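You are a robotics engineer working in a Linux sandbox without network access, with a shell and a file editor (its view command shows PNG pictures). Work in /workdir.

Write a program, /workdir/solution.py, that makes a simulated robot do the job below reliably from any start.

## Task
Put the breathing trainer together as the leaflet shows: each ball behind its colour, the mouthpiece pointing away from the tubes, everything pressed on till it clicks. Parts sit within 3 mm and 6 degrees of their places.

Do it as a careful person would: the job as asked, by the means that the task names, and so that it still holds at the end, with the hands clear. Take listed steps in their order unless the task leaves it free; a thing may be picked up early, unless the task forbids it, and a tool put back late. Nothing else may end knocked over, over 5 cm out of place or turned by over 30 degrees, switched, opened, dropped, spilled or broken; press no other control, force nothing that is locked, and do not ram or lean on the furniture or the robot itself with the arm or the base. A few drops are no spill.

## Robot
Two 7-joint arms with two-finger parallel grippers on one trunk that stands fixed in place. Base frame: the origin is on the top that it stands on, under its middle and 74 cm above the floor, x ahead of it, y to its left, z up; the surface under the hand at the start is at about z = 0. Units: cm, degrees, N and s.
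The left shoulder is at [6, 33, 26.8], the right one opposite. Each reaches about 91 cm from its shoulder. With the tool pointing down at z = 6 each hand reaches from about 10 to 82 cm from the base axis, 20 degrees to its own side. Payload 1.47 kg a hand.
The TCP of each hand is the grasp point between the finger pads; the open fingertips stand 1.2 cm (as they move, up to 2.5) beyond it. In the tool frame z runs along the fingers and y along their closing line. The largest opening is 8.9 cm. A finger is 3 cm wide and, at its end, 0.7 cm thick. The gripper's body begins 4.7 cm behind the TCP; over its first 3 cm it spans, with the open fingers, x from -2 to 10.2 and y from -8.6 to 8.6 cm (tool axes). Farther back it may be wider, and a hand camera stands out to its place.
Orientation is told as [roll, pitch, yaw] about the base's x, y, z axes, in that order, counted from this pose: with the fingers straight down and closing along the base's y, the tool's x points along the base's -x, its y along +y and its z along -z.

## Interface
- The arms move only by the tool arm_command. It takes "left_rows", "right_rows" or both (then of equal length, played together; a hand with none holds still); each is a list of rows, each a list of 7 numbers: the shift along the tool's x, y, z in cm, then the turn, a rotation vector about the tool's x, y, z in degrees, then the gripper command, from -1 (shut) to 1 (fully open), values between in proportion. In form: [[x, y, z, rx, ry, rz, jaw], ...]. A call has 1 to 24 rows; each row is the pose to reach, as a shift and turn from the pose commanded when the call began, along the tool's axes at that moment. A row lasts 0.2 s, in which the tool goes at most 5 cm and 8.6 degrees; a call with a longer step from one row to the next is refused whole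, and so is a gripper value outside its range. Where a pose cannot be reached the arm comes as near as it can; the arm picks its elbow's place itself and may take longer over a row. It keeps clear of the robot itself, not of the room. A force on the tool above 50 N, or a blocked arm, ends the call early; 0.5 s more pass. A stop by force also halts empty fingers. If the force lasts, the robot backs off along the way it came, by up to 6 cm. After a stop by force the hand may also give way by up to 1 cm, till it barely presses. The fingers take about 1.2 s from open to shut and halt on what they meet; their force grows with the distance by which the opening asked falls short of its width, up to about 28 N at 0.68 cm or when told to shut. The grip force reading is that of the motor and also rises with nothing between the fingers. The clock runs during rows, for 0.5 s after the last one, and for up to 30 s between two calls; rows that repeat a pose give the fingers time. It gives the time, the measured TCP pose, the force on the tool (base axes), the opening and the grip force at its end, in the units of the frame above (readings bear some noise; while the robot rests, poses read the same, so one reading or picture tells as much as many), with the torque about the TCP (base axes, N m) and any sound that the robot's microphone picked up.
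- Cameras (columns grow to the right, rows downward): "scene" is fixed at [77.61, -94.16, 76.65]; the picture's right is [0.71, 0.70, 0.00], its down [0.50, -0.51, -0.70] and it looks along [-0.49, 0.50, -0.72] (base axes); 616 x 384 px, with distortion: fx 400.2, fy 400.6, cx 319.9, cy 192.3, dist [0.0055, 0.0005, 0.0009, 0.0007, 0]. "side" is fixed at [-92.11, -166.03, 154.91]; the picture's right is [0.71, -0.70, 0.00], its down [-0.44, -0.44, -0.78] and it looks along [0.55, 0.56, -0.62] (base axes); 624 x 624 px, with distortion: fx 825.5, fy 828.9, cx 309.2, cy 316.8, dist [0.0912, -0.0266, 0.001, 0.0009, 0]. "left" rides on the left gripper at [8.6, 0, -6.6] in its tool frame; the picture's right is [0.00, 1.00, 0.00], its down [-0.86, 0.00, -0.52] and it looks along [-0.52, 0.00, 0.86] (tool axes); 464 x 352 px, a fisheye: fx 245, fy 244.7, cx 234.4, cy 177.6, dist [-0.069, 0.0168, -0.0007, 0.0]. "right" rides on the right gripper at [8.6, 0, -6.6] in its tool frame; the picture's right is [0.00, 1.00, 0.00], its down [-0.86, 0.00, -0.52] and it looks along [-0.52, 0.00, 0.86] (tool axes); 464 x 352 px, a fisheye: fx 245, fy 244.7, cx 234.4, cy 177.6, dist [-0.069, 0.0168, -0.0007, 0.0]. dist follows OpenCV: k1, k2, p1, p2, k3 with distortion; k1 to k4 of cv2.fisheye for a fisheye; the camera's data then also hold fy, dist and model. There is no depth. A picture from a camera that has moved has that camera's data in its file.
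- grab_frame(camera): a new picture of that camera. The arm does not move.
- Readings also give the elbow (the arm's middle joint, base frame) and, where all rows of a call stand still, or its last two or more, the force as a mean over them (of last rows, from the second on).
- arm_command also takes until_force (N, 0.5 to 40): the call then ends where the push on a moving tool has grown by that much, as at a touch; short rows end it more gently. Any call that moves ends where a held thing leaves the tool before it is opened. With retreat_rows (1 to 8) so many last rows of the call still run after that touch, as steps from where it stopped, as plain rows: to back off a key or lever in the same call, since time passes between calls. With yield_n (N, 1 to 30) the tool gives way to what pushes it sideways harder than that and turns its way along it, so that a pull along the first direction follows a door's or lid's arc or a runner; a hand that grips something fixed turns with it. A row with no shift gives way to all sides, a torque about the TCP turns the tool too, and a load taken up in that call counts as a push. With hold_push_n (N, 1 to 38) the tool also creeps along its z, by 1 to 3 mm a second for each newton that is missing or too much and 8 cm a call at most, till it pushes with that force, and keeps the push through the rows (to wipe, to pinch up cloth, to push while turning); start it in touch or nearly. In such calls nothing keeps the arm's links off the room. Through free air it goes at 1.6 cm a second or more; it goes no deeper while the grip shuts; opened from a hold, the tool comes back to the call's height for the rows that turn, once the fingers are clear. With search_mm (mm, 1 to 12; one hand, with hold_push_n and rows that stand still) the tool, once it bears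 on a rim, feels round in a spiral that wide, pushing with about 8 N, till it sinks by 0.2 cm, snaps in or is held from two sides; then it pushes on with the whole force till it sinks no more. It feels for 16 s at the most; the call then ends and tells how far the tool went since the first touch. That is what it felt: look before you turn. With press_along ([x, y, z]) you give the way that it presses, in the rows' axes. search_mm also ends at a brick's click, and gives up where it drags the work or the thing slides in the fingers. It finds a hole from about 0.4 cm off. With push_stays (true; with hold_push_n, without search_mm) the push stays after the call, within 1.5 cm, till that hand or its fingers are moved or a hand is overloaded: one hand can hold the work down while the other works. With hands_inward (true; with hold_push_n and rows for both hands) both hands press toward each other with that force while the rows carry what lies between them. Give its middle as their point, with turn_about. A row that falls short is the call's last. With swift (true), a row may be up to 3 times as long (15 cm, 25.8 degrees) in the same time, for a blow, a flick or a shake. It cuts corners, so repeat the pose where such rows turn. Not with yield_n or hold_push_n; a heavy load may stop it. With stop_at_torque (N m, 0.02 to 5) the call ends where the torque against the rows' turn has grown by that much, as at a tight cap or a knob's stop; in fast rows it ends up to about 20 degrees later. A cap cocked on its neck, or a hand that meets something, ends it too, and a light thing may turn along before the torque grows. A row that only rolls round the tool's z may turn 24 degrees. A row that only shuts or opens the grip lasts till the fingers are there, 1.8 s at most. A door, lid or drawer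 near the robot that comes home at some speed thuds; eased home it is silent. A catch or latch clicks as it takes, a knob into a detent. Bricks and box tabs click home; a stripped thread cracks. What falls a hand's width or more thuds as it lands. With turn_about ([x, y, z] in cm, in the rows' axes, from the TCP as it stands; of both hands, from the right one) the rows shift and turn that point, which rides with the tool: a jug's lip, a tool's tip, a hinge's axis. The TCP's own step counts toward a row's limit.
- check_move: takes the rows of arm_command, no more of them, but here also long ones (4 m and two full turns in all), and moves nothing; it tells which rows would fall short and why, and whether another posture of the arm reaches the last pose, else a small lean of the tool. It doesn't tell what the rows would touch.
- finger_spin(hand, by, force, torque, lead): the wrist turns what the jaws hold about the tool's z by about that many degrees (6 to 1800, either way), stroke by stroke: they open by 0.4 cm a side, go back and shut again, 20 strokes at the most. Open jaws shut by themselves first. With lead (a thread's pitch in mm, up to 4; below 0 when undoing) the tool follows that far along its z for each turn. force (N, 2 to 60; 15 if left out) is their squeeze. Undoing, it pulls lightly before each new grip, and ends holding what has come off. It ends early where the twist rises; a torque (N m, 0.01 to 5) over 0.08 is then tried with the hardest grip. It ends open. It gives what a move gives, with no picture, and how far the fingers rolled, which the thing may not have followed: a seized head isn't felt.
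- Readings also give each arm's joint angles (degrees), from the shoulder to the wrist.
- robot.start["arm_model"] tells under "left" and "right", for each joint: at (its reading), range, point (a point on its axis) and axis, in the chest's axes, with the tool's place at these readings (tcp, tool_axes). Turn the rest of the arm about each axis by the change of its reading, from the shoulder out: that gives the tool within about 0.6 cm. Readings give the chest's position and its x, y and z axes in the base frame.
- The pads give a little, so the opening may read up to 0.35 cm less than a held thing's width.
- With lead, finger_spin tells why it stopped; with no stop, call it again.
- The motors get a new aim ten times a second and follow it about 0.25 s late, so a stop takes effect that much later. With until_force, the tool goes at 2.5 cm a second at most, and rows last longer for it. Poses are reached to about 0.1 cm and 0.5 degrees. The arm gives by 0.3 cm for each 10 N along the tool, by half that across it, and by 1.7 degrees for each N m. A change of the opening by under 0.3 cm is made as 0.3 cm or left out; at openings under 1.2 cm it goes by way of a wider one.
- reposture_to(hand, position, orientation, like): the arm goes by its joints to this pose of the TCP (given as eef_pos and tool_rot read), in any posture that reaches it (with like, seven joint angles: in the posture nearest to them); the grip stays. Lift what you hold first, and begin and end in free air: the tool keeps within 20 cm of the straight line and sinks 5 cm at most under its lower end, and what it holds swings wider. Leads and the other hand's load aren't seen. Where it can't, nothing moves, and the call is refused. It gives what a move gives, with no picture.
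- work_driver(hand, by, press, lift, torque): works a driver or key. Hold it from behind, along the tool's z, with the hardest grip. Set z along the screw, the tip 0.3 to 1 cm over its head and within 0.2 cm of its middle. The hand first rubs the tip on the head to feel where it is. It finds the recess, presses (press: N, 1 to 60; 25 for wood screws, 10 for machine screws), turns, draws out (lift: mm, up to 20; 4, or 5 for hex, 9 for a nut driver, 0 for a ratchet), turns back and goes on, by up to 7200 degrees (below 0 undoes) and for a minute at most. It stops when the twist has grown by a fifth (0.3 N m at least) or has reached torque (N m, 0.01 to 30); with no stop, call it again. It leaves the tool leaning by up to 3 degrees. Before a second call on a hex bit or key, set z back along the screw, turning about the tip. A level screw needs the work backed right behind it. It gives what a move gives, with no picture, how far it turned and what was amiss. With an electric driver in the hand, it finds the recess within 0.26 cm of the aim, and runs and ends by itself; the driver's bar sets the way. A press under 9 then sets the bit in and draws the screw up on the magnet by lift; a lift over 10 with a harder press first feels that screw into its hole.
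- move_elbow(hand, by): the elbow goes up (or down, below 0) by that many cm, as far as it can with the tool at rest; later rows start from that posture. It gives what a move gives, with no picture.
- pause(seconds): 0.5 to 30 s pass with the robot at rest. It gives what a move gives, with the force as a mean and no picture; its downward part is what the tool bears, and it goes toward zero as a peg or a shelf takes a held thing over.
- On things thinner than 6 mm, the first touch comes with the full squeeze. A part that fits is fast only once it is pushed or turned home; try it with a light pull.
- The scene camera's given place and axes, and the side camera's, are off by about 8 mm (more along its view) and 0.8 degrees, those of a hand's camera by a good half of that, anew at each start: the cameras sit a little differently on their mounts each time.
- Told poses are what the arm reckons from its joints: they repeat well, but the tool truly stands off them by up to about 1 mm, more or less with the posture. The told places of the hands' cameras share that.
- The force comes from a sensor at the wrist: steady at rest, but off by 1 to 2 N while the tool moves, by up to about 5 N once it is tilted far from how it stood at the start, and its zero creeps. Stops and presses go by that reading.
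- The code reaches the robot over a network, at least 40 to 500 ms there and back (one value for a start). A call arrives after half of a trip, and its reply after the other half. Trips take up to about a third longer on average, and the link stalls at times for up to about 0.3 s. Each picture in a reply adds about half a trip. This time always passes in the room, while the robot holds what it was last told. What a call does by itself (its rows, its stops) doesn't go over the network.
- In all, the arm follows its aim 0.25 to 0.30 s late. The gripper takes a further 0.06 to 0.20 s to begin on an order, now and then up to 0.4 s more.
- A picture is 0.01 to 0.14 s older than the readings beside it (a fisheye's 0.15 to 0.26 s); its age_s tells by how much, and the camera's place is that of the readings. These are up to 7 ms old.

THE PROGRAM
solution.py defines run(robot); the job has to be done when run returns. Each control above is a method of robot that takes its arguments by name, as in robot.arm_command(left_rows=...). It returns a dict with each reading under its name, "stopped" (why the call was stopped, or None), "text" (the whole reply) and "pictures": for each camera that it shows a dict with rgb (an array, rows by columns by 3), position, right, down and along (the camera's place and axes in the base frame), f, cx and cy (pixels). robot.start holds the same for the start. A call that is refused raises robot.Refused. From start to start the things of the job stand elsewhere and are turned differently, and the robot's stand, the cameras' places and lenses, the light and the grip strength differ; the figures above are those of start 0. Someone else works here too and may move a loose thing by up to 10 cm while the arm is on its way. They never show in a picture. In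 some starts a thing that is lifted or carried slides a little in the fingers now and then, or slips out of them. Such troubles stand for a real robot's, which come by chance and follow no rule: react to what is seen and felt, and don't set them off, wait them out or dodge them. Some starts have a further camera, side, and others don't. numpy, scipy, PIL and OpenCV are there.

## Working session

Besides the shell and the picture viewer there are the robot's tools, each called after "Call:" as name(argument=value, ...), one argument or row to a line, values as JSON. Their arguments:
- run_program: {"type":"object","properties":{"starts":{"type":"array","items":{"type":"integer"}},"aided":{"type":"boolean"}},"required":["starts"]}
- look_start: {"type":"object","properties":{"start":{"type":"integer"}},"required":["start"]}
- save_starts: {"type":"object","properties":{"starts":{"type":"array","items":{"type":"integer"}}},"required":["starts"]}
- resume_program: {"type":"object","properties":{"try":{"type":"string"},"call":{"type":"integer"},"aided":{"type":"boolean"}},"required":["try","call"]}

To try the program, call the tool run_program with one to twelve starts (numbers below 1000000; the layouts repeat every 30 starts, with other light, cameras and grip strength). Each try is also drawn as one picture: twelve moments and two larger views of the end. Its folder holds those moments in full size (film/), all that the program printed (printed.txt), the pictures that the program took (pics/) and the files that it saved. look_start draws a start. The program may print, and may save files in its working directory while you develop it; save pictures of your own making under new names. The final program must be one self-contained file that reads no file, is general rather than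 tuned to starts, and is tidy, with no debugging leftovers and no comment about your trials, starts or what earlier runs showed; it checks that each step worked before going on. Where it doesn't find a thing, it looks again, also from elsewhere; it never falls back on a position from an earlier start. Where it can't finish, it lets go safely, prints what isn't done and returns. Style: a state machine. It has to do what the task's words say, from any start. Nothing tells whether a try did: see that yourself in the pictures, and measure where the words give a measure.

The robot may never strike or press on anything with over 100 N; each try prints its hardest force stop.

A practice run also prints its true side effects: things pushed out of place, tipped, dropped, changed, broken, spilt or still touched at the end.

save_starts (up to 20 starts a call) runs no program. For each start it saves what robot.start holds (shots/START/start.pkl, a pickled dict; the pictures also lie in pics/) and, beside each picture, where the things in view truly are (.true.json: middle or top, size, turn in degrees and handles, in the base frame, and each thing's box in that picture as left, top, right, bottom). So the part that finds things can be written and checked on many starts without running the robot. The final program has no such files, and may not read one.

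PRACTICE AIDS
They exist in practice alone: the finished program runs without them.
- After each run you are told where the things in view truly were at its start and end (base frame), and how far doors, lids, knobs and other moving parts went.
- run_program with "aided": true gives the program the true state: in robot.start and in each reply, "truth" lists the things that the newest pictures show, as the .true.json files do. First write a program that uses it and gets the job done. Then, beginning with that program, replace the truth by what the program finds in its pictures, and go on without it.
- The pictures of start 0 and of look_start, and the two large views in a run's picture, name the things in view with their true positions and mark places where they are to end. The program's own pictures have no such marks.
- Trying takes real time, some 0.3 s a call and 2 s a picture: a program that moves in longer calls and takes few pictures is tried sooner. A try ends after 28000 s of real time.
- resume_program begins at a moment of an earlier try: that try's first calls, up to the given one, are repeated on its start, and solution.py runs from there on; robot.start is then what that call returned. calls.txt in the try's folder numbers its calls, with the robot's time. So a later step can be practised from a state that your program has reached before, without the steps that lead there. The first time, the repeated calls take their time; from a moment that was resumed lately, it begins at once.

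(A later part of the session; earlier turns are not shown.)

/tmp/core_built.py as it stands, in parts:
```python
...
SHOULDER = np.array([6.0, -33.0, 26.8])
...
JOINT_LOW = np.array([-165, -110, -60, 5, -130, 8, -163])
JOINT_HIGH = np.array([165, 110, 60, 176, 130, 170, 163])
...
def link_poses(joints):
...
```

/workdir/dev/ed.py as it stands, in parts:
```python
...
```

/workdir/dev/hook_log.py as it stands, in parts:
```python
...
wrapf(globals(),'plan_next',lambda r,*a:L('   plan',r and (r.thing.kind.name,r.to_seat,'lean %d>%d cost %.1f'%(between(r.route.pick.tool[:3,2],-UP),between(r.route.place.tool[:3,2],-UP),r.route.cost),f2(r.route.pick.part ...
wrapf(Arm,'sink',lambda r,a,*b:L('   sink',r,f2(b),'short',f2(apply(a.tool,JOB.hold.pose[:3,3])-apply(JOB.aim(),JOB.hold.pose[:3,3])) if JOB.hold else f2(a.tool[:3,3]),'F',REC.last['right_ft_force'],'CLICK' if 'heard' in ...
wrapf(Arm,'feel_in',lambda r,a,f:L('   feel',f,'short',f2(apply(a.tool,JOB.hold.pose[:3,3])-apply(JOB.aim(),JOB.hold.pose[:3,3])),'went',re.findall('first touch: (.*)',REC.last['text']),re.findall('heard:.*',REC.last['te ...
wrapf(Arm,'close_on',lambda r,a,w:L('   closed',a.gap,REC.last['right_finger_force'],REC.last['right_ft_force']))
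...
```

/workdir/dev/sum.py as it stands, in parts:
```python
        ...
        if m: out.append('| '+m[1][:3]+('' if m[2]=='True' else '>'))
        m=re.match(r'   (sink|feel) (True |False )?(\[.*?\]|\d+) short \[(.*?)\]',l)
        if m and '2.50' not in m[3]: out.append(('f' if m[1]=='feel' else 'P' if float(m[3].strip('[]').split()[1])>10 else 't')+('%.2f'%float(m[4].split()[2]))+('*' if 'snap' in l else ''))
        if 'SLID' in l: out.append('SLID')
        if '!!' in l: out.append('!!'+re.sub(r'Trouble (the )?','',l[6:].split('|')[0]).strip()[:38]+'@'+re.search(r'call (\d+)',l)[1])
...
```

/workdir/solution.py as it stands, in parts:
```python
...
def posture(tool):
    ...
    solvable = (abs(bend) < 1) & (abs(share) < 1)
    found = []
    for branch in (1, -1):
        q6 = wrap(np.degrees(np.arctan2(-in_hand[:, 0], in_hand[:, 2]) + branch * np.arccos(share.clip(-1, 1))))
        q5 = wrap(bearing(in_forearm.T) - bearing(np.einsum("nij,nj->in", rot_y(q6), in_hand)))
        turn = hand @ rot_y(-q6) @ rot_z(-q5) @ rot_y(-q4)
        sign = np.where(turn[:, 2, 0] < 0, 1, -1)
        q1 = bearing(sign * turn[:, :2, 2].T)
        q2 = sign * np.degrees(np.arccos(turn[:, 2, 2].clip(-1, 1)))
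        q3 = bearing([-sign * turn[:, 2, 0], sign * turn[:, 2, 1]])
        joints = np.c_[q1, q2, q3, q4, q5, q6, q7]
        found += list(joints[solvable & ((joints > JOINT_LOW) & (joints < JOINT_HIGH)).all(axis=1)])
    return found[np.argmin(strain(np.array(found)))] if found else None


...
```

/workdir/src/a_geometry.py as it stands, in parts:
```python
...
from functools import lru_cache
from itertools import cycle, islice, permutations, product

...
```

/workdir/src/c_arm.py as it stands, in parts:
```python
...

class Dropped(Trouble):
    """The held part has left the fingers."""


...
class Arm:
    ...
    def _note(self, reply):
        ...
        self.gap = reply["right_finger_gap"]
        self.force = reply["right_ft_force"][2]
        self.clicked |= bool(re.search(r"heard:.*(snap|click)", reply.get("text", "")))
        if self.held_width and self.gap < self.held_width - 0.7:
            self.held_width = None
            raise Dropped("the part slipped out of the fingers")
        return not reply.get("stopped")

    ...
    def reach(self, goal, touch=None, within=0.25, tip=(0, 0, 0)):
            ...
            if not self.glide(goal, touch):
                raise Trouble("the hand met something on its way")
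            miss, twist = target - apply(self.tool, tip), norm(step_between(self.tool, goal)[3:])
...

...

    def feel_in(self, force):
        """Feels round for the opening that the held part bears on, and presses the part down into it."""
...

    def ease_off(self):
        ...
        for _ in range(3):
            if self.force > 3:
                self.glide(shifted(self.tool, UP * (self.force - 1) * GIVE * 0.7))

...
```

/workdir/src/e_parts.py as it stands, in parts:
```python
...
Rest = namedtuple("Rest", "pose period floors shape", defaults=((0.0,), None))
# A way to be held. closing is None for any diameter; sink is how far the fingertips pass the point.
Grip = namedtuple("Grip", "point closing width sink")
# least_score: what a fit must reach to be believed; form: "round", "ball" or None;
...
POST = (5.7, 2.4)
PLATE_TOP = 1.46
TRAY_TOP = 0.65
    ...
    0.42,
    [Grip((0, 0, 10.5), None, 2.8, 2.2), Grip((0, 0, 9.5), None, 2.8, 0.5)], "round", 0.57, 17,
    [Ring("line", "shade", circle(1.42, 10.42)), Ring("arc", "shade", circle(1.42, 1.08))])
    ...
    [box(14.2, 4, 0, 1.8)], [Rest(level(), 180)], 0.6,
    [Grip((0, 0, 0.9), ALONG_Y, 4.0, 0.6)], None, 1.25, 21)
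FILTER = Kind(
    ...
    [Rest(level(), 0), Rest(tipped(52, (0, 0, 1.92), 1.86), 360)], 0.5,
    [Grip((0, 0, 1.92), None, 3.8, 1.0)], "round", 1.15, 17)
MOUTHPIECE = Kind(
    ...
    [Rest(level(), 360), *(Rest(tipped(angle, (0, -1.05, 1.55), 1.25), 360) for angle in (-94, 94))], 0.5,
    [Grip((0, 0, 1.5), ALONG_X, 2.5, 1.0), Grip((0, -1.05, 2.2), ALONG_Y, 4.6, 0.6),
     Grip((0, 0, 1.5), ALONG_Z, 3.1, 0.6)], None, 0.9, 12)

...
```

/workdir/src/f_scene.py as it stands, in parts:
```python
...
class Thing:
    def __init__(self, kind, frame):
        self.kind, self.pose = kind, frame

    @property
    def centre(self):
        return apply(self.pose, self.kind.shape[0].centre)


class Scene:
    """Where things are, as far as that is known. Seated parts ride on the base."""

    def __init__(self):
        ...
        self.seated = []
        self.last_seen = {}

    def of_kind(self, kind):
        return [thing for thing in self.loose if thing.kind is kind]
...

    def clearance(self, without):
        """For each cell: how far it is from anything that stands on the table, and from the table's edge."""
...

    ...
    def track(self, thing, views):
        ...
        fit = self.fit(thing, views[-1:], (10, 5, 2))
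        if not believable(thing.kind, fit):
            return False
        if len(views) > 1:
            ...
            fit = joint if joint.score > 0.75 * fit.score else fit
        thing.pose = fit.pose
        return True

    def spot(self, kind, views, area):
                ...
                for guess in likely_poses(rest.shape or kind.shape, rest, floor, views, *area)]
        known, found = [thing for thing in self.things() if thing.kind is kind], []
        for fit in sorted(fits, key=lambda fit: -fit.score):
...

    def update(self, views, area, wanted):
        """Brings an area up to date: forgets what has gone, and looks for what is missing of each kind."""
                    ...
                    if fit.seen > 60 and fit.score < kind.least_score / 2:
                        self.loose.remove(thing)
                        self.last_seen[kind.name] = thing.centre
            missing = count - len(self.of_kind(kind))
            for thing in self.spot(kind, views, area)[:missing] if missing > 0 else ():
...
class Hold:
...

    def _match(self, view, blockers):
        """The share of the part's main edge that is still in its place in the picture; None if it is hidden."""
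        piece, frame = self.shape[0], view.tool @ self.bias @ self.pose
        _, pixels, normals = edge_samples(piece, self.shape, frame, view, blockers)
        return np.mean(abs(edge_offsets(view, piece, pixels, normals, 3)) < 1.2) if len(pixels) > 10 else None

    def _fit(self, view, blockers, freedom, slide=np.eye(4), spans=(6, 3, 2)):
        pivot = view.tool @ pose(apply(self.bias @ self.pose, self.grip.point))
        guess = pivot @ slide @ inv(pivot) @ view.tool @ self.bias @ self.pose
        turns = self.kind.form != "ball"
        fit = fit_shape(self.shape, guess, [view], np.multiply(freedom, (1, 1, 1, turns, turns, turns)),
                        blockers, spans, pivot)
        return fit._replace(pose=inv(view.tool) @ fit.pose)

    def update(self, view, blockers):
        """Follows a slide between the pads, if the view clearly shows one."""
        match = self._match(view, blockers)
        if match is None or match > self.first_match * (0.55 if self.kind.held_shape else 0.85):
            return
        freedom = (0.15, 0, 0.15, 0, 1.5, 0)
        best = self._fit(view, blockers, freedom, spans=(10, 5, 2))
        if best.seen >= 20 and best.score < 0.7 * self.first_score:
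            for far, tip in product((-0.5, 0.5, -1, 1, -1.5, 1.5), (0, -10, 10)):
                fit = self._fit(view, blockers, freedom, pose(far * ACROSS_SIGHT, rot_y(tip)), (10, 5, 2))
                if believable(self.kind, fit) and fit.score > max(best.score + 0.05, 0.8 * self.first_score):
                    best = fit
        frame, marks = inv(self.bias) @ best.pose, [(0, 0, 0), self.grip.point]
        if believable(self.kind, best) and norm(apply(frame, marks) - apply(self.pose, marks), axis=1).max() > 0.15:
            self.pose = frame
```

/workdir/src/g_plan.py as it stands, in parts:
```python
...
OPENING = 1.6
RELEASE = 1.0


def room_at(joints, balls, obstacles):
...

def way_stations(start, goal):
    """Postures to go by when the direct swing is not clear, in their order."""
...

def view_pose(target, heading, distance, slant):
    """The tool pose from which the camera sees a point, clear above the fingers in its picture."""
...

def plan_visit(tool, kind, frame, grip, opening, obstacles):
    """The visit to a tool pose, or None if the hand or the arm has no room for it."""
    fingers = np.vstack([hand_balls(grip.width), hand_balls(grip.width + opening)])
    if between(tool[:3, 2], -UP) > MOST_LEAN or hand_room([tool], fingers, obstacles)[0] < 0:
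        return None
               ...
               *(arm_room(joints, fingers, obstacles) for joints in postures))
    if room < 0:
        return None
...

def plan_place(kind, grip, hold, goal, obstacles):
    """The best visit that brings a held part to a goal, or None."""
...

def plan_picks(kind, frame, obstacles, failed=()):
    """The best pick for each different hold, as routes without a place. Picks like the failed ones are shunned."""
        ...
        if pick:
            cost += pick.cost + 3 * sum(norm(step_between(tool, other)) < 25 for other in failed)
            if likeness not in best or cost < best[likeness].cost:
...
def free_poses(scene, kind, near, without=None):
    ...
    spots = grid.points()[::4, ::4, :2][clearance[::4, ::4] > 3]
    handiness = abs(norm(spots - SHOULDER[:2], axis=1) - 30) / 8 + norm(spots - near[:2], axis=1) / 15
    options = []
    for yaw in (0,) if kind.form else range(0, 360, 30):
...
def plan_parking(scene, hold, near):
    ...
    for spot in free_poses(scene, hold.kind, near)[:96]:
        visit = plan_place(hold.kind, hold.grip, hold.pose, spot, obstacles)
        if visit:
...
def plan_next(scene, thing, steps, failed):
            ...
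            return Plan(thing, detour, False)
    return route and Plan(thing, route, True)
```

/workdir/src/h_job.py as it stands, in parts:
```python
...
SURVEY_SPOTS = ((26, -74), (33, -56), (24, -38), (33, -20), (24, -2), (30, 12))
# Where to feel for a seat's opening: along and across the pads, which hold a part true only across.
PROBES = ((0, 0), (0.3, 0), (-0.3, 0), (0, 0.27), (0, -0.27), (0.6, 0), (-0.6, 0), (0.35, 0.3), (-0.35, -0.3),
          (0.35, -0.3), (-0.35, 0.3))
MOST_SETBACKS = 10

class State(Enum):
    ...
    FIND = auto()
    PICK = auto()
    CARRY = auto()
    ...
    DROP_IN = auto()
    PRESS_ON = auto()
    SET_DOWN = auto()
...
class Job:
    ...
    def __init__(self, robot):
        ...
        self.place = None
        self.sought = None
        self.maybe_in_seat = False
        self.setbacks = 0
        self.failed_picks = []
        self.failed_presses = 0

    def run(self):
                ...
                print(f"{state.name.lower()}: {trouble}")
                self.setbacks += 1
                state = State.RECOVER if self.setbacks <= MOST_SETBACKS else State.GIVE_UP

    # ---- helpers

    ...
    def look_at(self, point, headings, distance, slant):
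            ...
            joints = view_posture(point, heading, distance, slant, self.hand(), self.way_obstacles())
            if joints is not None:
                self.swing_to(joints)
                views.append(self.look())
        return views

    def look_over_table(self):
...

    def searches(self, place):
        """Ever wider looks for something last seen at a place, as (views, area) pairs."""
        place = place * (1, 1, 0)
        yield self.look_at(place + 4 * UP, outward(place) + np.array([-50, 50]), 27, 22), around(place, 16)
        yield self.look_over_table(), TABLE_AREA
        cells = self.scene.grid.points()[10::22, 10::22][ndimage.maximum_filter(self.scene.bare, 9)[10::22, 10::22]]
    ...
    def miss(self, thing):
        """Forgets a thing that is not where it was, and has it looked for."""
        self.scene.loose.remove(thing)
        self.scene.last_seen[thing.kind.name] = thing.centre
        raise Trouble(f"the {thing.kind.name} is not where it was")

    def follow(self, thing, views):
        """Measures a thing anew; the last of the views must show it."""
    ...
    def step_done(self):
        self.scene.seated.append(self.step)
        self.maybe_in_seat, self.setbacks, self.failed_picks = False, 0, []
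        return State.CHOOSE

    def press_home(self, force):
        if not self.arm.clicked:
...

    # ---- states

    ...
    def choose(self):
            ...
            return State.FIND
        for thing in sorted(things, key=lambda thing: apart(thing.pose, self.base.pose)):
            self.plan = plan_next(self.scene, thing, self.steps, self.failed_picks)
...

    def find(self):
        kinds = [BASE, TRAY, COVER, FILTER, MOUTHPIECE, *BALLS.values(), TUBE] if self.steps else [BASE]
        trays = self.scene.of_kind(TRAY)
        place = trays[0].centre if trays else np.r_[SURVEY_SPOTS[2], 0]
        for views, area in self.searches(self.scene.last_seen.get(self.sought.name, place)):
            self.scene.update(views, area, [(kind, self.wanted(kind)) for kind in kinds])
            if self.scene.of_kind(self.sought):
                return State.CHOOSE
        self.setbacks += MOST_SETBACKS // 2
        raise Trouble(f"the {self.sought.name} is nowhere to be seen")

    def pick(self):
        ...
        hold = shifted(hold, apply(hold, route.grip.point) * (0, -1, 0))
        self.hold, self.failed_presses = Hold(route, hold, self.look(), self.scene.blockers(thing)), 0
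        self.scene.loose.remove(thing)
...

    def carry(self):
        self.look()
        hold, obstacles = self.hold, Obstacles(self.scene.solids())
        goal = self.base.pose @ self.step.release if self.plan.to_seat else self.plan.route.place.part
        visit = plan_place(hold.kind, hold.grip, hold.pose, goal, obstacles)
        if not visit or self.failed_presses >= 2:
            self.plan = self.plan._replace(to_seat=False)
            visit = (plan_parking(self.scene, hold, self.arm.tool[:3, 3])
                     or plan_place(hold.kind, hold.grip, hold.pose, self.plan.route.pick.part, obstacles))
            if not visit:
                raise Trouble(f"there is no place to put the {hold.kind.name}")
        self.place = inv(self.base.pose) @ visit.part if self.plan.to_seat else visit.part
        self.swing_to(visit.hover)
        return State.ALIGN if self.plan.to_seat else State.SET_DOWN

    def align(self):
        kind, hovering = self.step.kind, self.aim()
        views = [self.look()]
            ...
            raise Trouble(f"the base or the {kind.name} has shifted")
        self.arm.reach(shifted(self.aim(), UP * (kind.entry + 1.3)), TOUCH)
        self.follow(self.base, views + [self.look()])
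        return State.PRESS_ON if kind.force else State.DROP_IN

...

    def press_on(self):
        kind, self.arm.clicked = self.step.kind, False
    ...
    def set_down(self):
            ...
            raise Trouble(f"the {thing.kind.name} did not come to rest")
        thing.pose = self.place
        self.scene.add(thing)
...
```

```bash
cd /workdir/dev && python3 - <<'E'
from ed import *
# ---- arm
sub('c_arm.py','''        self.force = reply["right_ft_force"][2]
''','''        self.force = np.array(reply["right_ft_force"], float)
        self.torque = np.array(reply["right_torque"], float) * 100
''')
sub('c_arm.py','''            if self.force > 3:
                self.glide(shifted(self.tool, UP * (self.force - 1) * GIVE * 0.7))''','''            if self.force[2] > 3:
                self.glide(shifted(self.tool, UP * (self.force[2] - 1) * GIVE * 0.7))''')
sub('c_arm.py','''    def feel_in(self, force):''','''    def bear_down(self, depth, tip):
        """Leans lightly on what lies below. Tells where it bears, as a level step from a point of the tool."""
        floor, free_force, free_torque = self.tool[2, 3] - depth, self.force, self.torque
        self.sink(depth, 2.5)
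        for _ in range(8):
            push = self.force[2] - free_force[2]
            if push > TOUCH or self.clicked or self.tool[2, 3] < floor:
                break
            self.glide(shifted(self.tool, -UP * (TOUCH + 2 - push) * GIVE * 0.8))
        force = self.force - free_force
        torque = self.torque - free_torque - np.cross(self.tool[:3, :3] @ tip, force)
        return np.array([-torque[1], torque[0]]) / max(force[2], TOUCH)

    def feel_in(self, force):''')
sub('c_arm.py','''class Dropped(Trouble):
    """The held part has left the fingers."""
''','''class NoWay(Trouble):
    """The arm cannot get to a posture."""
''')
sub('c_arm.py','raise Dropped(','raise Trouble(')
# ---- parts
sub('e_parts.py','''# A way to be held. closing is None for any diameter; sink is how far the fingertips pass the point.
Grip = namedtuple("Grip", "point closing width sink")''','''# A way to be held. closing is None for any diameter; sink is how far the fingertips pass the point;
# rolls tells that the part's turn about its own axis matters, and that the pads do not fix it.
Grip = namedtuple("Grip", "point closing width sink rolls", defaults=(False,))''')
sub('e_parts.py','Grip((0, 0, 1.5), ALONG_X, 2.5, 1.0)','Grip((0, 0, 1.5), ALONG_X, 2.5, 1.0, True)')
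sub('e_parts.py','"round", 0.57, 17','"round", 0.65, 17'); sub('e_parts.py','None, 1.25, 21','None, 0.65, 21'); sub('e_parts.py','"round", 1.15, 17','"round", 1.1, 17'); sub('e_parts.py','None, 0.9, 12','None, 1.0, 12')
sub('e_parts.py','PLATE_TOP = 1.46','PEGS = tuple(product((-6.0, 0.0, 6.0), (-4.0, 4.0)))\nPLATE_TOP = 1.46')
# ---- hold
cut('f_scene.py','    def _match(self, view, blockers):',None,'''    def _match(self, view, blockers):
        """The share of the part's edges that are still in their place in the picture; None if they are hidden."""
        frame, hits = view.tool @ self.bias @ self.pose, []
        for piece in self.shape[:1] if self.kind is TUBE else self.shape:
            _, pixels, normals = edge_samples(piece, self.shape, frame, view, blockers)
            if piece.channel and len(pixels):
                hits += list(abs(edge_offsets(view, piece, pixels, normals, 3)) < 1.2)
        return np.mean(hits) if len(hits) > 10 else None

    def _fit(self, view, blockers, freedom, slide=np.eye(4), spans=(6, 3, 2)):
        middle = view.tool @ pose(apply(self.bias @ self.pose, self.grip.point))
        guess = middle @ slide @ inv(middle) @ view.tool @ self.bias @ self.pose
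        pivot = middle @ pose(turn=rot_y(bearing(self.pose[(2, 0), 2])))
        turns = self.kind.form != "ball"
        fit = fit_shape(self.shape, guess, [view], np.multiply(freedom, (1, 1, 1, turns, turns, turns)),
                        blockers, spans, pivot)
        return fit._replace(pose=inv(view.tool) @ fit.pose)

    def update(self, view, blockers):
        """Follows a slide between the pads, if the view clearly shows one."""
        match = self._match(view, blockers)
        if match is None or match > self.first_match * (0.4 if self.kind is TUBE else 0.8):
            return
        freedom = (0.15, 0, 0.15, 0, 1.5, 3 * self.grip.rolls)
        best = self._fit(view, blockers, freedom, spans=(10, 5, 2))
        if best.seen >= 20 and best.score < 0.7 * self.first_score:
            for far, tip in product((0, -0.5, 0.5, -1, 1, -1.5, 1.5), (0, -10, 10, -22, 22)):
                fit = self._fit(view, blockers, freedom, pose(far * ACROSS_SIGHT, rot_y(tip)), (10, 5, 2))
                if believable(self.kind, fit) and fit.score > max(best.score + 0.05, 0.8 * self.first_score):
                    best = fit
        frame, marks = inv(self.bias) @ best.pose, [(0, 0, 0), self.grip.point, self.shape[-1].centre]
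        if believable(self.kind, best) and norm(apply(frame, marks) - apply(self.pose, marks), axis=1).max() > 0.15:
            self.pose = frame


''')
# ---- scene
sub('f_scene.py','''        self.last_seen = {}
''','''        self.last_seen = {}
        self.refuted = []
''')
sub('f_scene.py','''        self.kind, self.pose = kind, frame
''','''        self.kind, self.pose = kind, frame
        self.is_sure = False
''')
sub('f_scene.py','''        if not believable(thing.kind, fit):
            return False''','''        if not believable(thing.kind, fit, 0.85):
            return False''')
sub('f_scene.py','''        thing.pose = fit.pose
        return True
''','''        thing.pose, thing.is_sure = fit.pose, True
        return True

    def has_room(self, thing):
        """Whether a thing can be at its pose without reaching into another."""
        others = Obstacles(self.solids(*self.of_kind(TRAY)))
        inner = skin(put(thing.pose, thing.kind.solids))
        return others.distance(inner + (thing.centre - inner) * 0.2).min() > -0.2

    def on_pegs(self, views):
        """Fits of a tube on each of the tray's pegs, by the view that shows it best."""
        return [max((self.fit(Thing(TUBE, tray.pose @ level(*peg, TRAY_TOP)), [view], (6, 4, 2)) for view in views),
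                    key=lambda fit: fit.score * (fit.seen >= 20)) for tray in self.of_kind(TRAY) for peg in PEGS]
''')
cut('f_scene.py','        known, found = [thing','    def update(self, views, area','''        fits = (self.on_pegs(views) if kind is TUBE else []) + sorted(fits, key=lambda fit: -fit.score)
        known, found = [thing for thing in self.things() + self.refuted if thing.kind is kind], []
        for fit in fits:
            thing = Thing(kind, fit.pose)
            if all(norm(thing.centre - other.centre) > 2.6 for other in known + found) and self.has_room(thing):
                if believable(kind, fit):
                    found.append(thing)
                elif believable(kind, fit, 0.6):
                    self.last_seen.setdefault(kind.name, thing.centre)
        return found

''')
# ---- travel
cut('g_plan.py','def way_stations(','def view_pose(','''def way_stations(start, goal, spares):
    """Postures to go by when the direct swing is not clear: some plain ones, and spare ones strewn round them."""
    def above(joints):
        return posture(shifted(link_poses(joints)[7], 10 * UP))

    def raised(joints):
        heading = bearing(link_poses(joints)[7][:3, 3] - SHOULDER)
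        return np.r_[heading, RAISED_JOINTS, np.clip(joints[6] + heading - joints[0] - joints[2], -160, 160)]

    first, last = raised(start), raised(goal)
    plain = [q for q in (above(goal), last, (first + last) / 2, first, above(start)) if q is not None]
    chance = np.random.default_rng(spares)
    strewn = chance.choice([start, goal, *plain], spares) + chance.normal(0, (18, 14, 0, 14, 8, 14, 25), (spares, 7))
    return plain + list(strewn.clip(JOINT_LOW + 8, JOINT_HIGH - 8))


def find_way(start, goal, stations, is_clear):
    """The fewest stations, and then the goal, with a clear swing to each from the one before; empty if none."""
    ways = [[start]]
    for way in ways:
        if is_clear(way[-1], goal):
            return way[1:] + [goal]
        reached = [is_clear(way[-1], station) for station in stations]
        ways += [way + [station] for station in compress(stations, reached)]
        stations = list(compress(stations, np.logical_not(reached)))
    return []


def travel(arm, goal, balls, obstacles):
    """Swings the arm to a posture, by as few stations as keep it clear."""
    refused = []

    def is_clear(start, end):
        untried = all(abs(np.r_[start, end] - swing).max() > 4 for swing in refused)
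        return untried and swing_is_clear(start, end, balls, obstacles)

    for spares in (0, 0, 40, 120):
        stations = [q for q in way_stations(arm.joints, goal, spares) if room_at(q, balls, obstacles) > 1.5]
        for station in find_way(arm.joints, goal, stations, is_clear):
            if not arm.swing(station):
                refused.append(np.r_[arm.joints, station])
                break
            if station is goal:
                return
    raise NoWay("there is no clear way for the arm")


''')
sub('a_geometry.py','import cycle,','import compress, cycle,')
sub('g_plan.py','''def plan_visit(tool, kind, frame, grip, opening, obstacles):
    """The visit to a tool pose, or None if the hand or the arm has no room for it."""
    fingers = np.vstack([hand_balls(grip.width), hand_balls(grip.width + opening)])
    if between(tool[:3, 2], -UP) > MOST_LEAN or hand_room([tool], fingers, obstacles)[0] < 0:''','''def plan_visit(tool, kind, frame, grip, opening, obstacles, slack=0.0):
    """The visit to a tool pose, or None if the hand or the arm lacks more room for it than the slack."""
    fingers = np.vstack([hand_balls(grip.width), hand_balls(grip.width + opening)])
    if between(tool[:3, 2], -UP) > MOST_LEAN or hand_room([tool], fingers, obstacles)[0] < -slack:''')
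sub('g_plan.py','    if room < 0:','    if room < -slack:')
cut('g_plan.py','def plan_place(','def plan_picks','''def shun(tool, failed):
    """The extra cost of a tool pose that is like some that have failed."""
    return 3 * sum(norm(step_between(tool, other) * (3, 3, 3, 1, 1, 1)) < 25 for other in failed)


def plan_place(kind, grip, hold, goal, obstacles, slack=0.0, failed=()):
    """The best visit that brings a held part to a goal, or None."""
    visits = (plan_visit(frame @ inv(hold), kind, frame, grip, RELEASE, obstacles, slack)
              for frame in like_poses(kind, goal, hold))
    return cheapest(visit._replace(cost=visit.cost + (between(visit.tool[:3, 2], -UP) / 30) ** 2
                                   + shun(visit.tool, failed)) for visit in visits if visit)


''')
sub('g_plan.py','cost += pick.cost + 3 * sum(norm(step_between(tool, other)) < 25 for other in failed)','cost += pick.cost + shun(tool, failed)')
sub('g_plan.py','visit = plan_place(hold.kind, hold.grip, hold.pose, spot, obstacles)','visit = plan_place(hold.kind, hold.grip, hold.pose, spot, obstacles, SLACK)')
sub('g_plan.py','RELEASE = 1.0\n','RELEASE = 1.0\nSLACK = 0.2\n')
sub('g_plan.py','''    handiness = abs(norm(spots - SHOULDER[:2], axis=1) - 30) / 8 + norm(spots - near[:2], axis=1) / 15
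''','''    handiness = (abs(norm(spots - SHOULDER[:2], axis=1) - 30) / 8 + norm(spots - near[:2], axis=1) / 15
                 + (18 - spots[:, 0]).clip(0) / 6)
''')
sub('g_plan.py','''    return route and Plan(thing, route, True)
''','''    return route and Plan(thing, route, True)


# A touch on a seat's rim: where the part was, how high it stood, and the way toward the opening that was felt.
Probe = namedtuple("Probe", "place height toward")


def next_probe(probes):
    """Where the seat's opening most likely is, as a level step from where it was seen."""
    cells = Grid((-0.8, -0.8), (0.81, 0.81), 0.02).points()[..., :2]
    belief = (1 + (norm(cells, axis=2) / 0.25) ** 2) ** -2
    for probe in probes:
        dip = max(other.height for other in probes) - probe.height
        distance = norm(cells - probe.place, axis=2)
        if dip < ENTERED:
            belief *= 1.02 - np.exp(-(distance / 0.09) ** 4)
            belief *= np.exp(0.7 * unit(cells - probe.place) @ probe.toward / max(norm(probe.toward), 1))
        if dip > 0.08:
            belief *= 0.2 + np.exp(-(distance / 0.2) ** 2)
    return cells.reshape(-1, 2)[ndimage.gaussian_filter(belief, 3).argmax()]
''')
sub('g_plan.py','SLACK = 0.2\n','SLACK = 0.2\nENTERED = 0.3\n')
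# ---- job
cut('h_job.py','# Where to feel for a seat','MOST_SETBACKS','MOST_PROBES = 14\nMOST_TRIES = 3\n')
sub('h_job.py','    PICK = auto()','    VERIFY = auto()\n    PICK = auto()')
sub('h_job.py','    PRESS_ON = auto()','    FEEL = auto()\n    SQUARE_UP = auto()\n    PRESS_ON = auto()')
sub('h_job.py','''        self.failed_picks = []
        self.failed_presses = 0
''','''        self.failed = []
        self.tries = 0
''')
sub('h_job.py','self.setbacks, self.failed_picks = False, 0, []','self.setbacks, self.failed = False, 0, []')
sub('h_job.py','''            if joints is not None:
                self.swing_to(joints)
                views.append(self.look())
''','''            if joints is not None:
                with suppress(NoWay):
                    self.swing_to(joints)
                    views.append(self.look())
''')
sub('h_job.py','''        yield self.look_at(place + 4 * UP, outward(place) + np.array([-50, 50]), 27, 22), around(place, 16)
''','''        for headings in np.array([(-50, 50), (140, -140)]):
            yield self.look_at(place + 4 * UP, outward(place) + headings, 27, 22), around(place, 16)
''')
sub('h_job.py','''        self.scene.last_seen[thing.kind.name] = thing.centre
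        raise''','''        self.scene.last_seen[thing.kind.name] = thing.centre
        raise''')
cut('h_job.py','    def press_home(','    # ---- states','''    def off_seat(self):
        """The shift and turn of the held part from its seat, as a new look shows them."""
        self.follow(self.base, [self.look()])
        return step_between(self.base.pose @ self.place, self.arm.tool @ self.hold.pose)

''')
cut('h_job.py','        for thing in sorted(things, key','    def find(','''        things.sort(key=lambda thing: apart(thing.pose, self.base.pose))
        for thing in things:
            self.plan = plan_next(self.scene, thing, self.steps, self.failed)
            if not (thing.is_sure or self.plan and self.plan.to_seat):
                self.doubted = thing
                return State.VERIFY
            if self.plan:
                return State.PICK
        self.miss(things[0])

''')
sub('h_job.py','        self.sought = None\n','        self.sought = None\n        self.doubted = None\n')
sub('h_job.py','''        self.setbacks += MOST_SETBACKS // 2
        raise Trouble(f"the {self.sought.name} is nowhere to be seen")
''','''        self.scene.refuted.clear()
        self.setbacks += MOST_SETBACKS // 3
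        raise Trouble(f"the {self.sought.name} is nowhere to be seen")

    def verify(self):
        """Has a close look at a thing before anything is moved for its sake."""
        thing = self.doubted
        views = self.look_at(thing.centre, outward(thing.centre) + np.array([-70, 70]), 20, 18)
        if not (views and (self.scene.track(thing, views) or self.scene.track(thing, views[::-1]))):
            self.miss(thing)
        return State.CHOOSE
''')
sub('h_job.py','''        self.scene.loose.remove(thing)
        self.scene.last_seen[thing.kind.name] = thing.centre
        raise''','''        self.scene.loose.remove(thing)
        self.scene.last_seen[thing.kind.name] = thing.centre
        if thing.was_missed:
            self.scene.refuted.append(thing)
        raise''')
E
grep -n "was_missed" -B8 -A3 ../src/h_job.py | head -30
```

```text
145-        cells = self.scene.grid.points()[10::22, 10::22][ndimage.maximum_filter(self.scene.bare, 9)[10::22, 10::22]]
146-        for cell in sorted(cells, key=lambda cell: norm(cell - place)):
147-            yield self.look_at(cell + 4 * UP, [outward(cell)], 25, 15), around(cell, 13)
148-
149-    def miss(self, thing):
150-        """Forgets a thing that is not where it was, and has it looked for."""
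151-        self.scene.loose.remove(thing)
152-        self.scene.last_seen[thing.kind.name] = thing.centre
153:        if thing.was_missed:
154-            self.scene.refuted.append(thing)
155-        raise Trouble(f"the {thing.kind.name} is not where it was")
156-
```

```bash
cd /workdir/dev && python3 - <<'E'
from ed import *
cut('h_job.py','    def searches(','    def follow(','''    def searches(self, places):
        """Ever wider looks for something that may be at one of some places, as (views, area) pairs."""
        for headings, place in product(np.array([(-50, 50), (140, -140)]), places):
            yield self.look_at(np.r_[place[:2], 4], outward(place) + headings, 27, 22), around(place, 16)
        yield self.look_over_table(), TABLE_AREA
        cells = self.scene.grid.points()[10::22, 10::22][ndimage.maximum_filter(self.scene.bare, 9)[10::22, 10::22]]
        for cell in sorted(cells, key=lambda cell: norm(cell - (places or cells)[0])):
            yield self.look_at(cell + 4 * UP, [outward(cell)], 25, 15), around(cell, 13)

    def miss(self, thing):
        """Forgets a thing that is not where it was, and has it looked for."""
        self.scene.forget(thing)
        self.scene.missed.append(thing)
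        raise Trouble(f"the {thing.kind.name} is not where it was")

''')
cut('h_job.py','        trays = self.scene.of_kind(TRAY)','            self.scene.update(views, area','''        places = [self.scene.last_seen[self.sought.name]] if self.sought.name in self.scene.last_seen else []
        if TRAY_TOP in self.sought.rests[0].floors:
            places += [tray.centre for tray in self.scene.of_kind(TRAY)]
        for views, area in self.searches(places):
''')
sub('h_job.py','self.scene.refuted.clear()','self.scene.missed.clear()')
sub('f_scene.py','self.refuted = []','self.missed = []')
sub('f_scene.py','''    def clearance(self''','''    def forget(self, thing):
        self.loose.remove(thing)
        if thing.is_sure or thing.kind.name not in self.last_seen:
            self.last_seen[thing.kind.name] = thing.centre

    def clearance(self''')
sub('f_scene.py','''                        self.loose.remove(thing)
                        self.last_seen[kind.name] = thing.centre
''','''                        self.forget(thing)
''')
cut('f_scene.py','        known, found = [thing','    def update(self, views, area','''        found = []
        for fit in fits:
            thing = Thing(kind, fit.pose)
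            if not thing.count_in(self.things() + found) and thing.count_in(self.missed) < 2 and self.has_room(thing):
                if believable(kind, fit):
                    found.append(thing)
                elif believable(kind, fit, 0.6) and kind is not TUBE:
                    self.last_seen.setdefault(kind.name, thing.centre)
        return found

''')
sub('f_scene.py','''        return apply(self.pose, self.kind.shape[0].centre)
''','''        return apply(self.pose, self.kind.shape[0].centre)

    def count_in(self, things):
        """How many of some things are of this one's kind and at its place."""
        return sum(other.kind is self.kind and norm(other.centre - self.centre) < 2.6 for other in things)
''')
sub('h_job.py','''        self.scene.seated.append(self.step)
''','''        self.scene.last_seen.pop(self.step.kind.name, None)
        self.scene.seated.append(self.step)
''')
sub('h_job.py','self.failed_picks','self.failed',0)
sub('h_job.py','self.hold, self.failed_presses = Hold','self.hold, self.tries = Hold')
cut('h_job.py','    def carry(self):','    def align(','''    def carry(self):
        self.look()
        self.tries += 1
        hold, route, visit = self.hold, self.plan.route, None
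        goal = self.base.pose @ self.step.release if self.plan.to_seat else route.place.part
        if self.tries <= MOST_TRIES:
            visit = plan_place(hold.kind, hold.grip, hold.pose, goal, Obstacles(self.scene.solids()), SLACK, self.failed)
        if not visit:
            self.plan = self.plan._replace(to_seat=False)
            back = route.pick._replace(part=route.pick.tool @ hold.pose)
            visit = self.tries <= MOST_TRIES + 2 and plan_parking(self.scene, hold, self.arm.tool[:3, 3]) or back
        self.failed.append(visit.tool)
        self.place = inv(self.base.pose) @ visit.part if self.plan.to_seat else visit.part
        self.swing_to(visit.hover)
        return State.ALIGN if self.plan.to_seat else State.SET_DOWN

''')
sub('h_job.py','UP * (kind.entry + 1.3)), TOUCH)','UP * (kind.entry + 1.4)), TOUCH)')
sub('h_job.py','return State.PRESS_ON if kind.force else State.DROP_IN','return State.FEEL if kind.force else State.DROP_IN')
cut('h_job.py','    def press_on(self):','        thing.pose = self.place','''    def feel(self):
        """Lowers the part at one spot after another till it enters its seat."""
        kind, tip, probes = self.step.kind, self.hold.pose[:3, 3], []
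        self.arm.clicked, rim = False, kind.entry
        for _ in range(MOST_PROBES):
            over = shifted(self.aim(), np.r_[next_probe(probes), rim + (0.4 if probes else 0.75)])
            self.arm.reach(over, TOUCH, within=0.08, tip=tip)
            bearing_point = self.arm.bear_down(self.height() + 0.5, tip)
            if self.height() < -0.7:
                raise Trouble(f"the {kind.name} met nothing at its seat")
            if kind is COVER and self.height() > rim - ENTERED:
                self.arm.feel_in(kind.force + 5)
            if self.arm.clicked or self.height() < rim - ENTERED:
                return State.SQUARE_UP if self.hold.grip.rolls else State.PRESS_ON
            place = apply(self.arm.tool, tip) - apply(self.aim(), tip)
            probes.append(Probe(place[:2], place[2], bearing_point * (1 if kind is MOUTHPIECE else -1)))
            rim = max(rim, place[2])
            self.arm.glide(shifted(self.arm.tool, UP * (rim + 0.7 - self.height())))
            if kind is COVER:
                break
        raise Trouble(f"the {kind.name} did not find its seat")

    def square_up(self):
        """Turns an entered part about its axis till it points the right way."""
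        for _ in range(4):
            self.arm.ease_off()
            twist = self.off_seat()[5]
            if abs(twist) < 2 or self.arm.clicked:
                return State.PRESS_ON
            axis = pose(apply(self.arm.tool, self.hold.pose[:3, 3]))
            self.arm.glide(axis @ level(yaw=-twist) @ inv(axis) @ self.arm.tool)
        raise Trouble(f"the {self.step.kind.name} does not point the right way")

    def press_on(self):
        kind = self.step.kind
        for force in (kind.force + 5, kind.force + 13):
            if not self.arm.clicked:
                self.arm.sink(max(self.height(), 0) + 0.15, force - max(self.arm.force[2], 0))
        if not self.arm.clicked:
            miss = self.off_seat()
            if norm(miss[:2]) > 0.5 or miss[2] > kind.entry - ENTERED or norm(miss[3:5]) > 6:
                raise Trouble(f"the {kind.name} did not go home")
        self.maybe_in_seat = True
        self.let_go()
        return self.step_done() if self.arm.clicked else State.CHECK

    def set_down(self):
        thing = self.plan.thing
        self.look()
        self.arm.reach(shifted(self.aim(), UP * 2), TOUCH)
        self.look()
        if self.arm.glide(shifted(self.aim(), UP * 0.7), TOUCH) and not self.arm.sink(2.0, 2.5):
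            raise Trouble(f"the {thing.kind.name} did not come to rest")
''')
sub('h_job.py','''        self.setbacks += 1
        self.let_go()
''','''        self.setbacks += 1
        self.failed.pop()
        self.let_go()
''')
sub('h_job.py','MOST_TRIES = 3','MOST_TRIES = 4')
# log hook
cut('dev/hook_log.py',"wrapf(Arm,'sink'","wrapf(Arm,'feel_in'",'''def short(a): return f2(apply(a.tool,JOB.hold.pose[:3,3])-apply(JOB.aim(),JOB.hold.pose[:3,3])) if JOB.hold else f2(a.tool[:3,3])
wrapf(Arm,'sink',lambda r,a,*b:b[1]>2.6 and L('   sink',r,f2(b),'short',short(a),'F',REC.last['right_ft_force'],re.findall('heard:.*',REC.last['text']),'n',REC.n))
wrapf(Arm,'bear_down',lambda r,a,*b:L('   bear 0 short',short(a),'cop',f2(r),'F',REC.last['right_ft_force'],'snap'*a.clicked,'n',REC.n))
wrapf(Job,'off_seat',lambda r,j:L('   off_seat',f2(r)))
''')
sub('dev/sum.py',"(sink|feel)","(sink|feel|bear)")
sub('dev/sum.py',"('f' if m[1]=='feel' else","('f' if m[1]=='feel' else 't' if m[1]=='bear' else")
sub('dev/sum.py',"    if 'SLID' in l:","    if l.startswith('VERIFY'): out.append('V')\n        if l.startswith('FIND'): out.append('F')\n        if 'Error' in l: out.append('ERROR '+l)\n        if l.startswith('INSPECT'): out.append('END')\n        if 'SLID' in l:")
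E
python3 build.py log; python3 -m pyflakes ../solution.py 2>/dev/null | head; cat > t2.py <<'E'
from replay import *
import time
for run in ('018_start56','018_start37','018_start31','018_start32'):
    V=views_of(run); sc=Scene(); S=[V[n] for n in V if n<=23]
    sc.map_table(S); sc.update(S,TABLE_AREA,[(k,1) for k in (BASE,TRAY,COVER,FILTER,MOUTHPIECE,*BALLS.values())])
    vs=[V[n] for n in V if 36<n<=42]; t0=time.time()
    print(run,[t.kind.name for t in sc.loose],['%.2f/%d'%(f.score,f.seen) for f in sc.on_pegs(vs)],[t.centre.round(1) for t in sc.spot(TUBE,vs,around(sc.of_kind(TRAY)[0].centre,16))],time.time()-t0)
V=views_of('018_start57')
for name,pv,hv in episodes('018_start57')[-1:]:
    t=near_true(pv[0],name); F=fit_shape(MOUTHPIECE.shape,true_thing(t).pose,pv,(.3,.3,0,0,0,3)).pose
    h=Hold(Route(MOUTHPIECE,MOUTHPIECE.grips[0],0,0,0),inv(hv[0].tool)@F,hv[0],[])
    for v in hv[1:]:
        m=h._match(v,[]); t0=time.time(); h.update(v,[]); t=near_true(v,name); W=v.tool@h.pose
        print(v.n,'%.2f/%.2f'%(m,h.first_match),apply(W,(0,-1.05,1.55))-t['centre'],'%.1f %.1f'%(bearing(W[:3,0]),between(W[:3,2],UP)),t['yaw'],t['tilt'],'%.1fs'%(time.time()-t0))
E
python3 t2.py
```

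```text
018_start56 ['base', 'tray', 'cover', 'mouthpiece', 'red ball', 'yellow ball', 'green ball'] ['0.05/41', '0.47/45', '0.00/34', '0.69/42', '0.11/35', '0.84/31'] [array([ 29.9, -19.6,   6.4]), array([ 29.6, -25.5,   6.4]), array([ 29.4, -31.6,   6.4])] 0.6282534599304199
018_start37 ['base', 'tray', 'cover', 'mouthpiece', 'red ball', 'yellow ball', 'green ball'] ['0.04/48', '0.78/45', '0.02/41', '0.76/37', '0.00/32', '0.71/17'] [array([31. , 17.9,  6.4]), array([31. , 11.9,  6.4])] 0.6427738666534424
018_start31 ['base', 'tray', 'cover', 'mouthpiece', 'red ball', 'yellow ball', 'green ball'] ['0.14/43', '0.79/43', '0.11/37', '0.73/37', '0.00/32', '0.73/30'] [array([ 39.7, -23.9,   6.4]), array([ 36.8, -29.2,   6.4]), array([ 34. , -34.4,   6.4])] 0.6701071262359619
018_start32 ['base', 'tray', 'cover', 'mouthpiece', 'red ball', 'yellow ball', 'green ball'] ['0.76/45', '0.00/34', '0.80/46', '0.08/39', '0.91/47', '0.09/47'] [array([28.9, 11.6,  6.4]), array([25.8, 16.7,  6.4]), array([22.7, 21.9,  6.4]), array([33.5, 30.6,  5.8])] 0.7190067768096924
289 0.69/0.77 [ 0.18 -0.06  0.07] -86.3 0.0 -87.0 0 0.0s
292 0.46/0.77 [ 0.11  0.06 -0.02] -17.4 1.2 -18.0 1 0.0s
295 0.86/0.77 [0.1  0.07 0.07] -16.8 1.2 -17.0 1 0.0s
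302 0.09/0.77 [ 0.09  0.16 -0.23] -24.5 21.4 -25.0 23 0.5s
305 0.26/0.77 [ 0.1  -0.02 -0.08] -25.0 22.6 -25.0 26 0.0s
308 0.79/0.77 [0.05 0.01 0.02] -24.5 23.0 -25.0 26 0.0s
311 0.74/0.77 [ 0.05 -0.03 -0.02] -24.4 22.9 -25.0 26 0.0s
318 0.81/0.77 [ 0.14 -0.01 -0.05] -24.5 22.5 -25.0 26 0.0s
```

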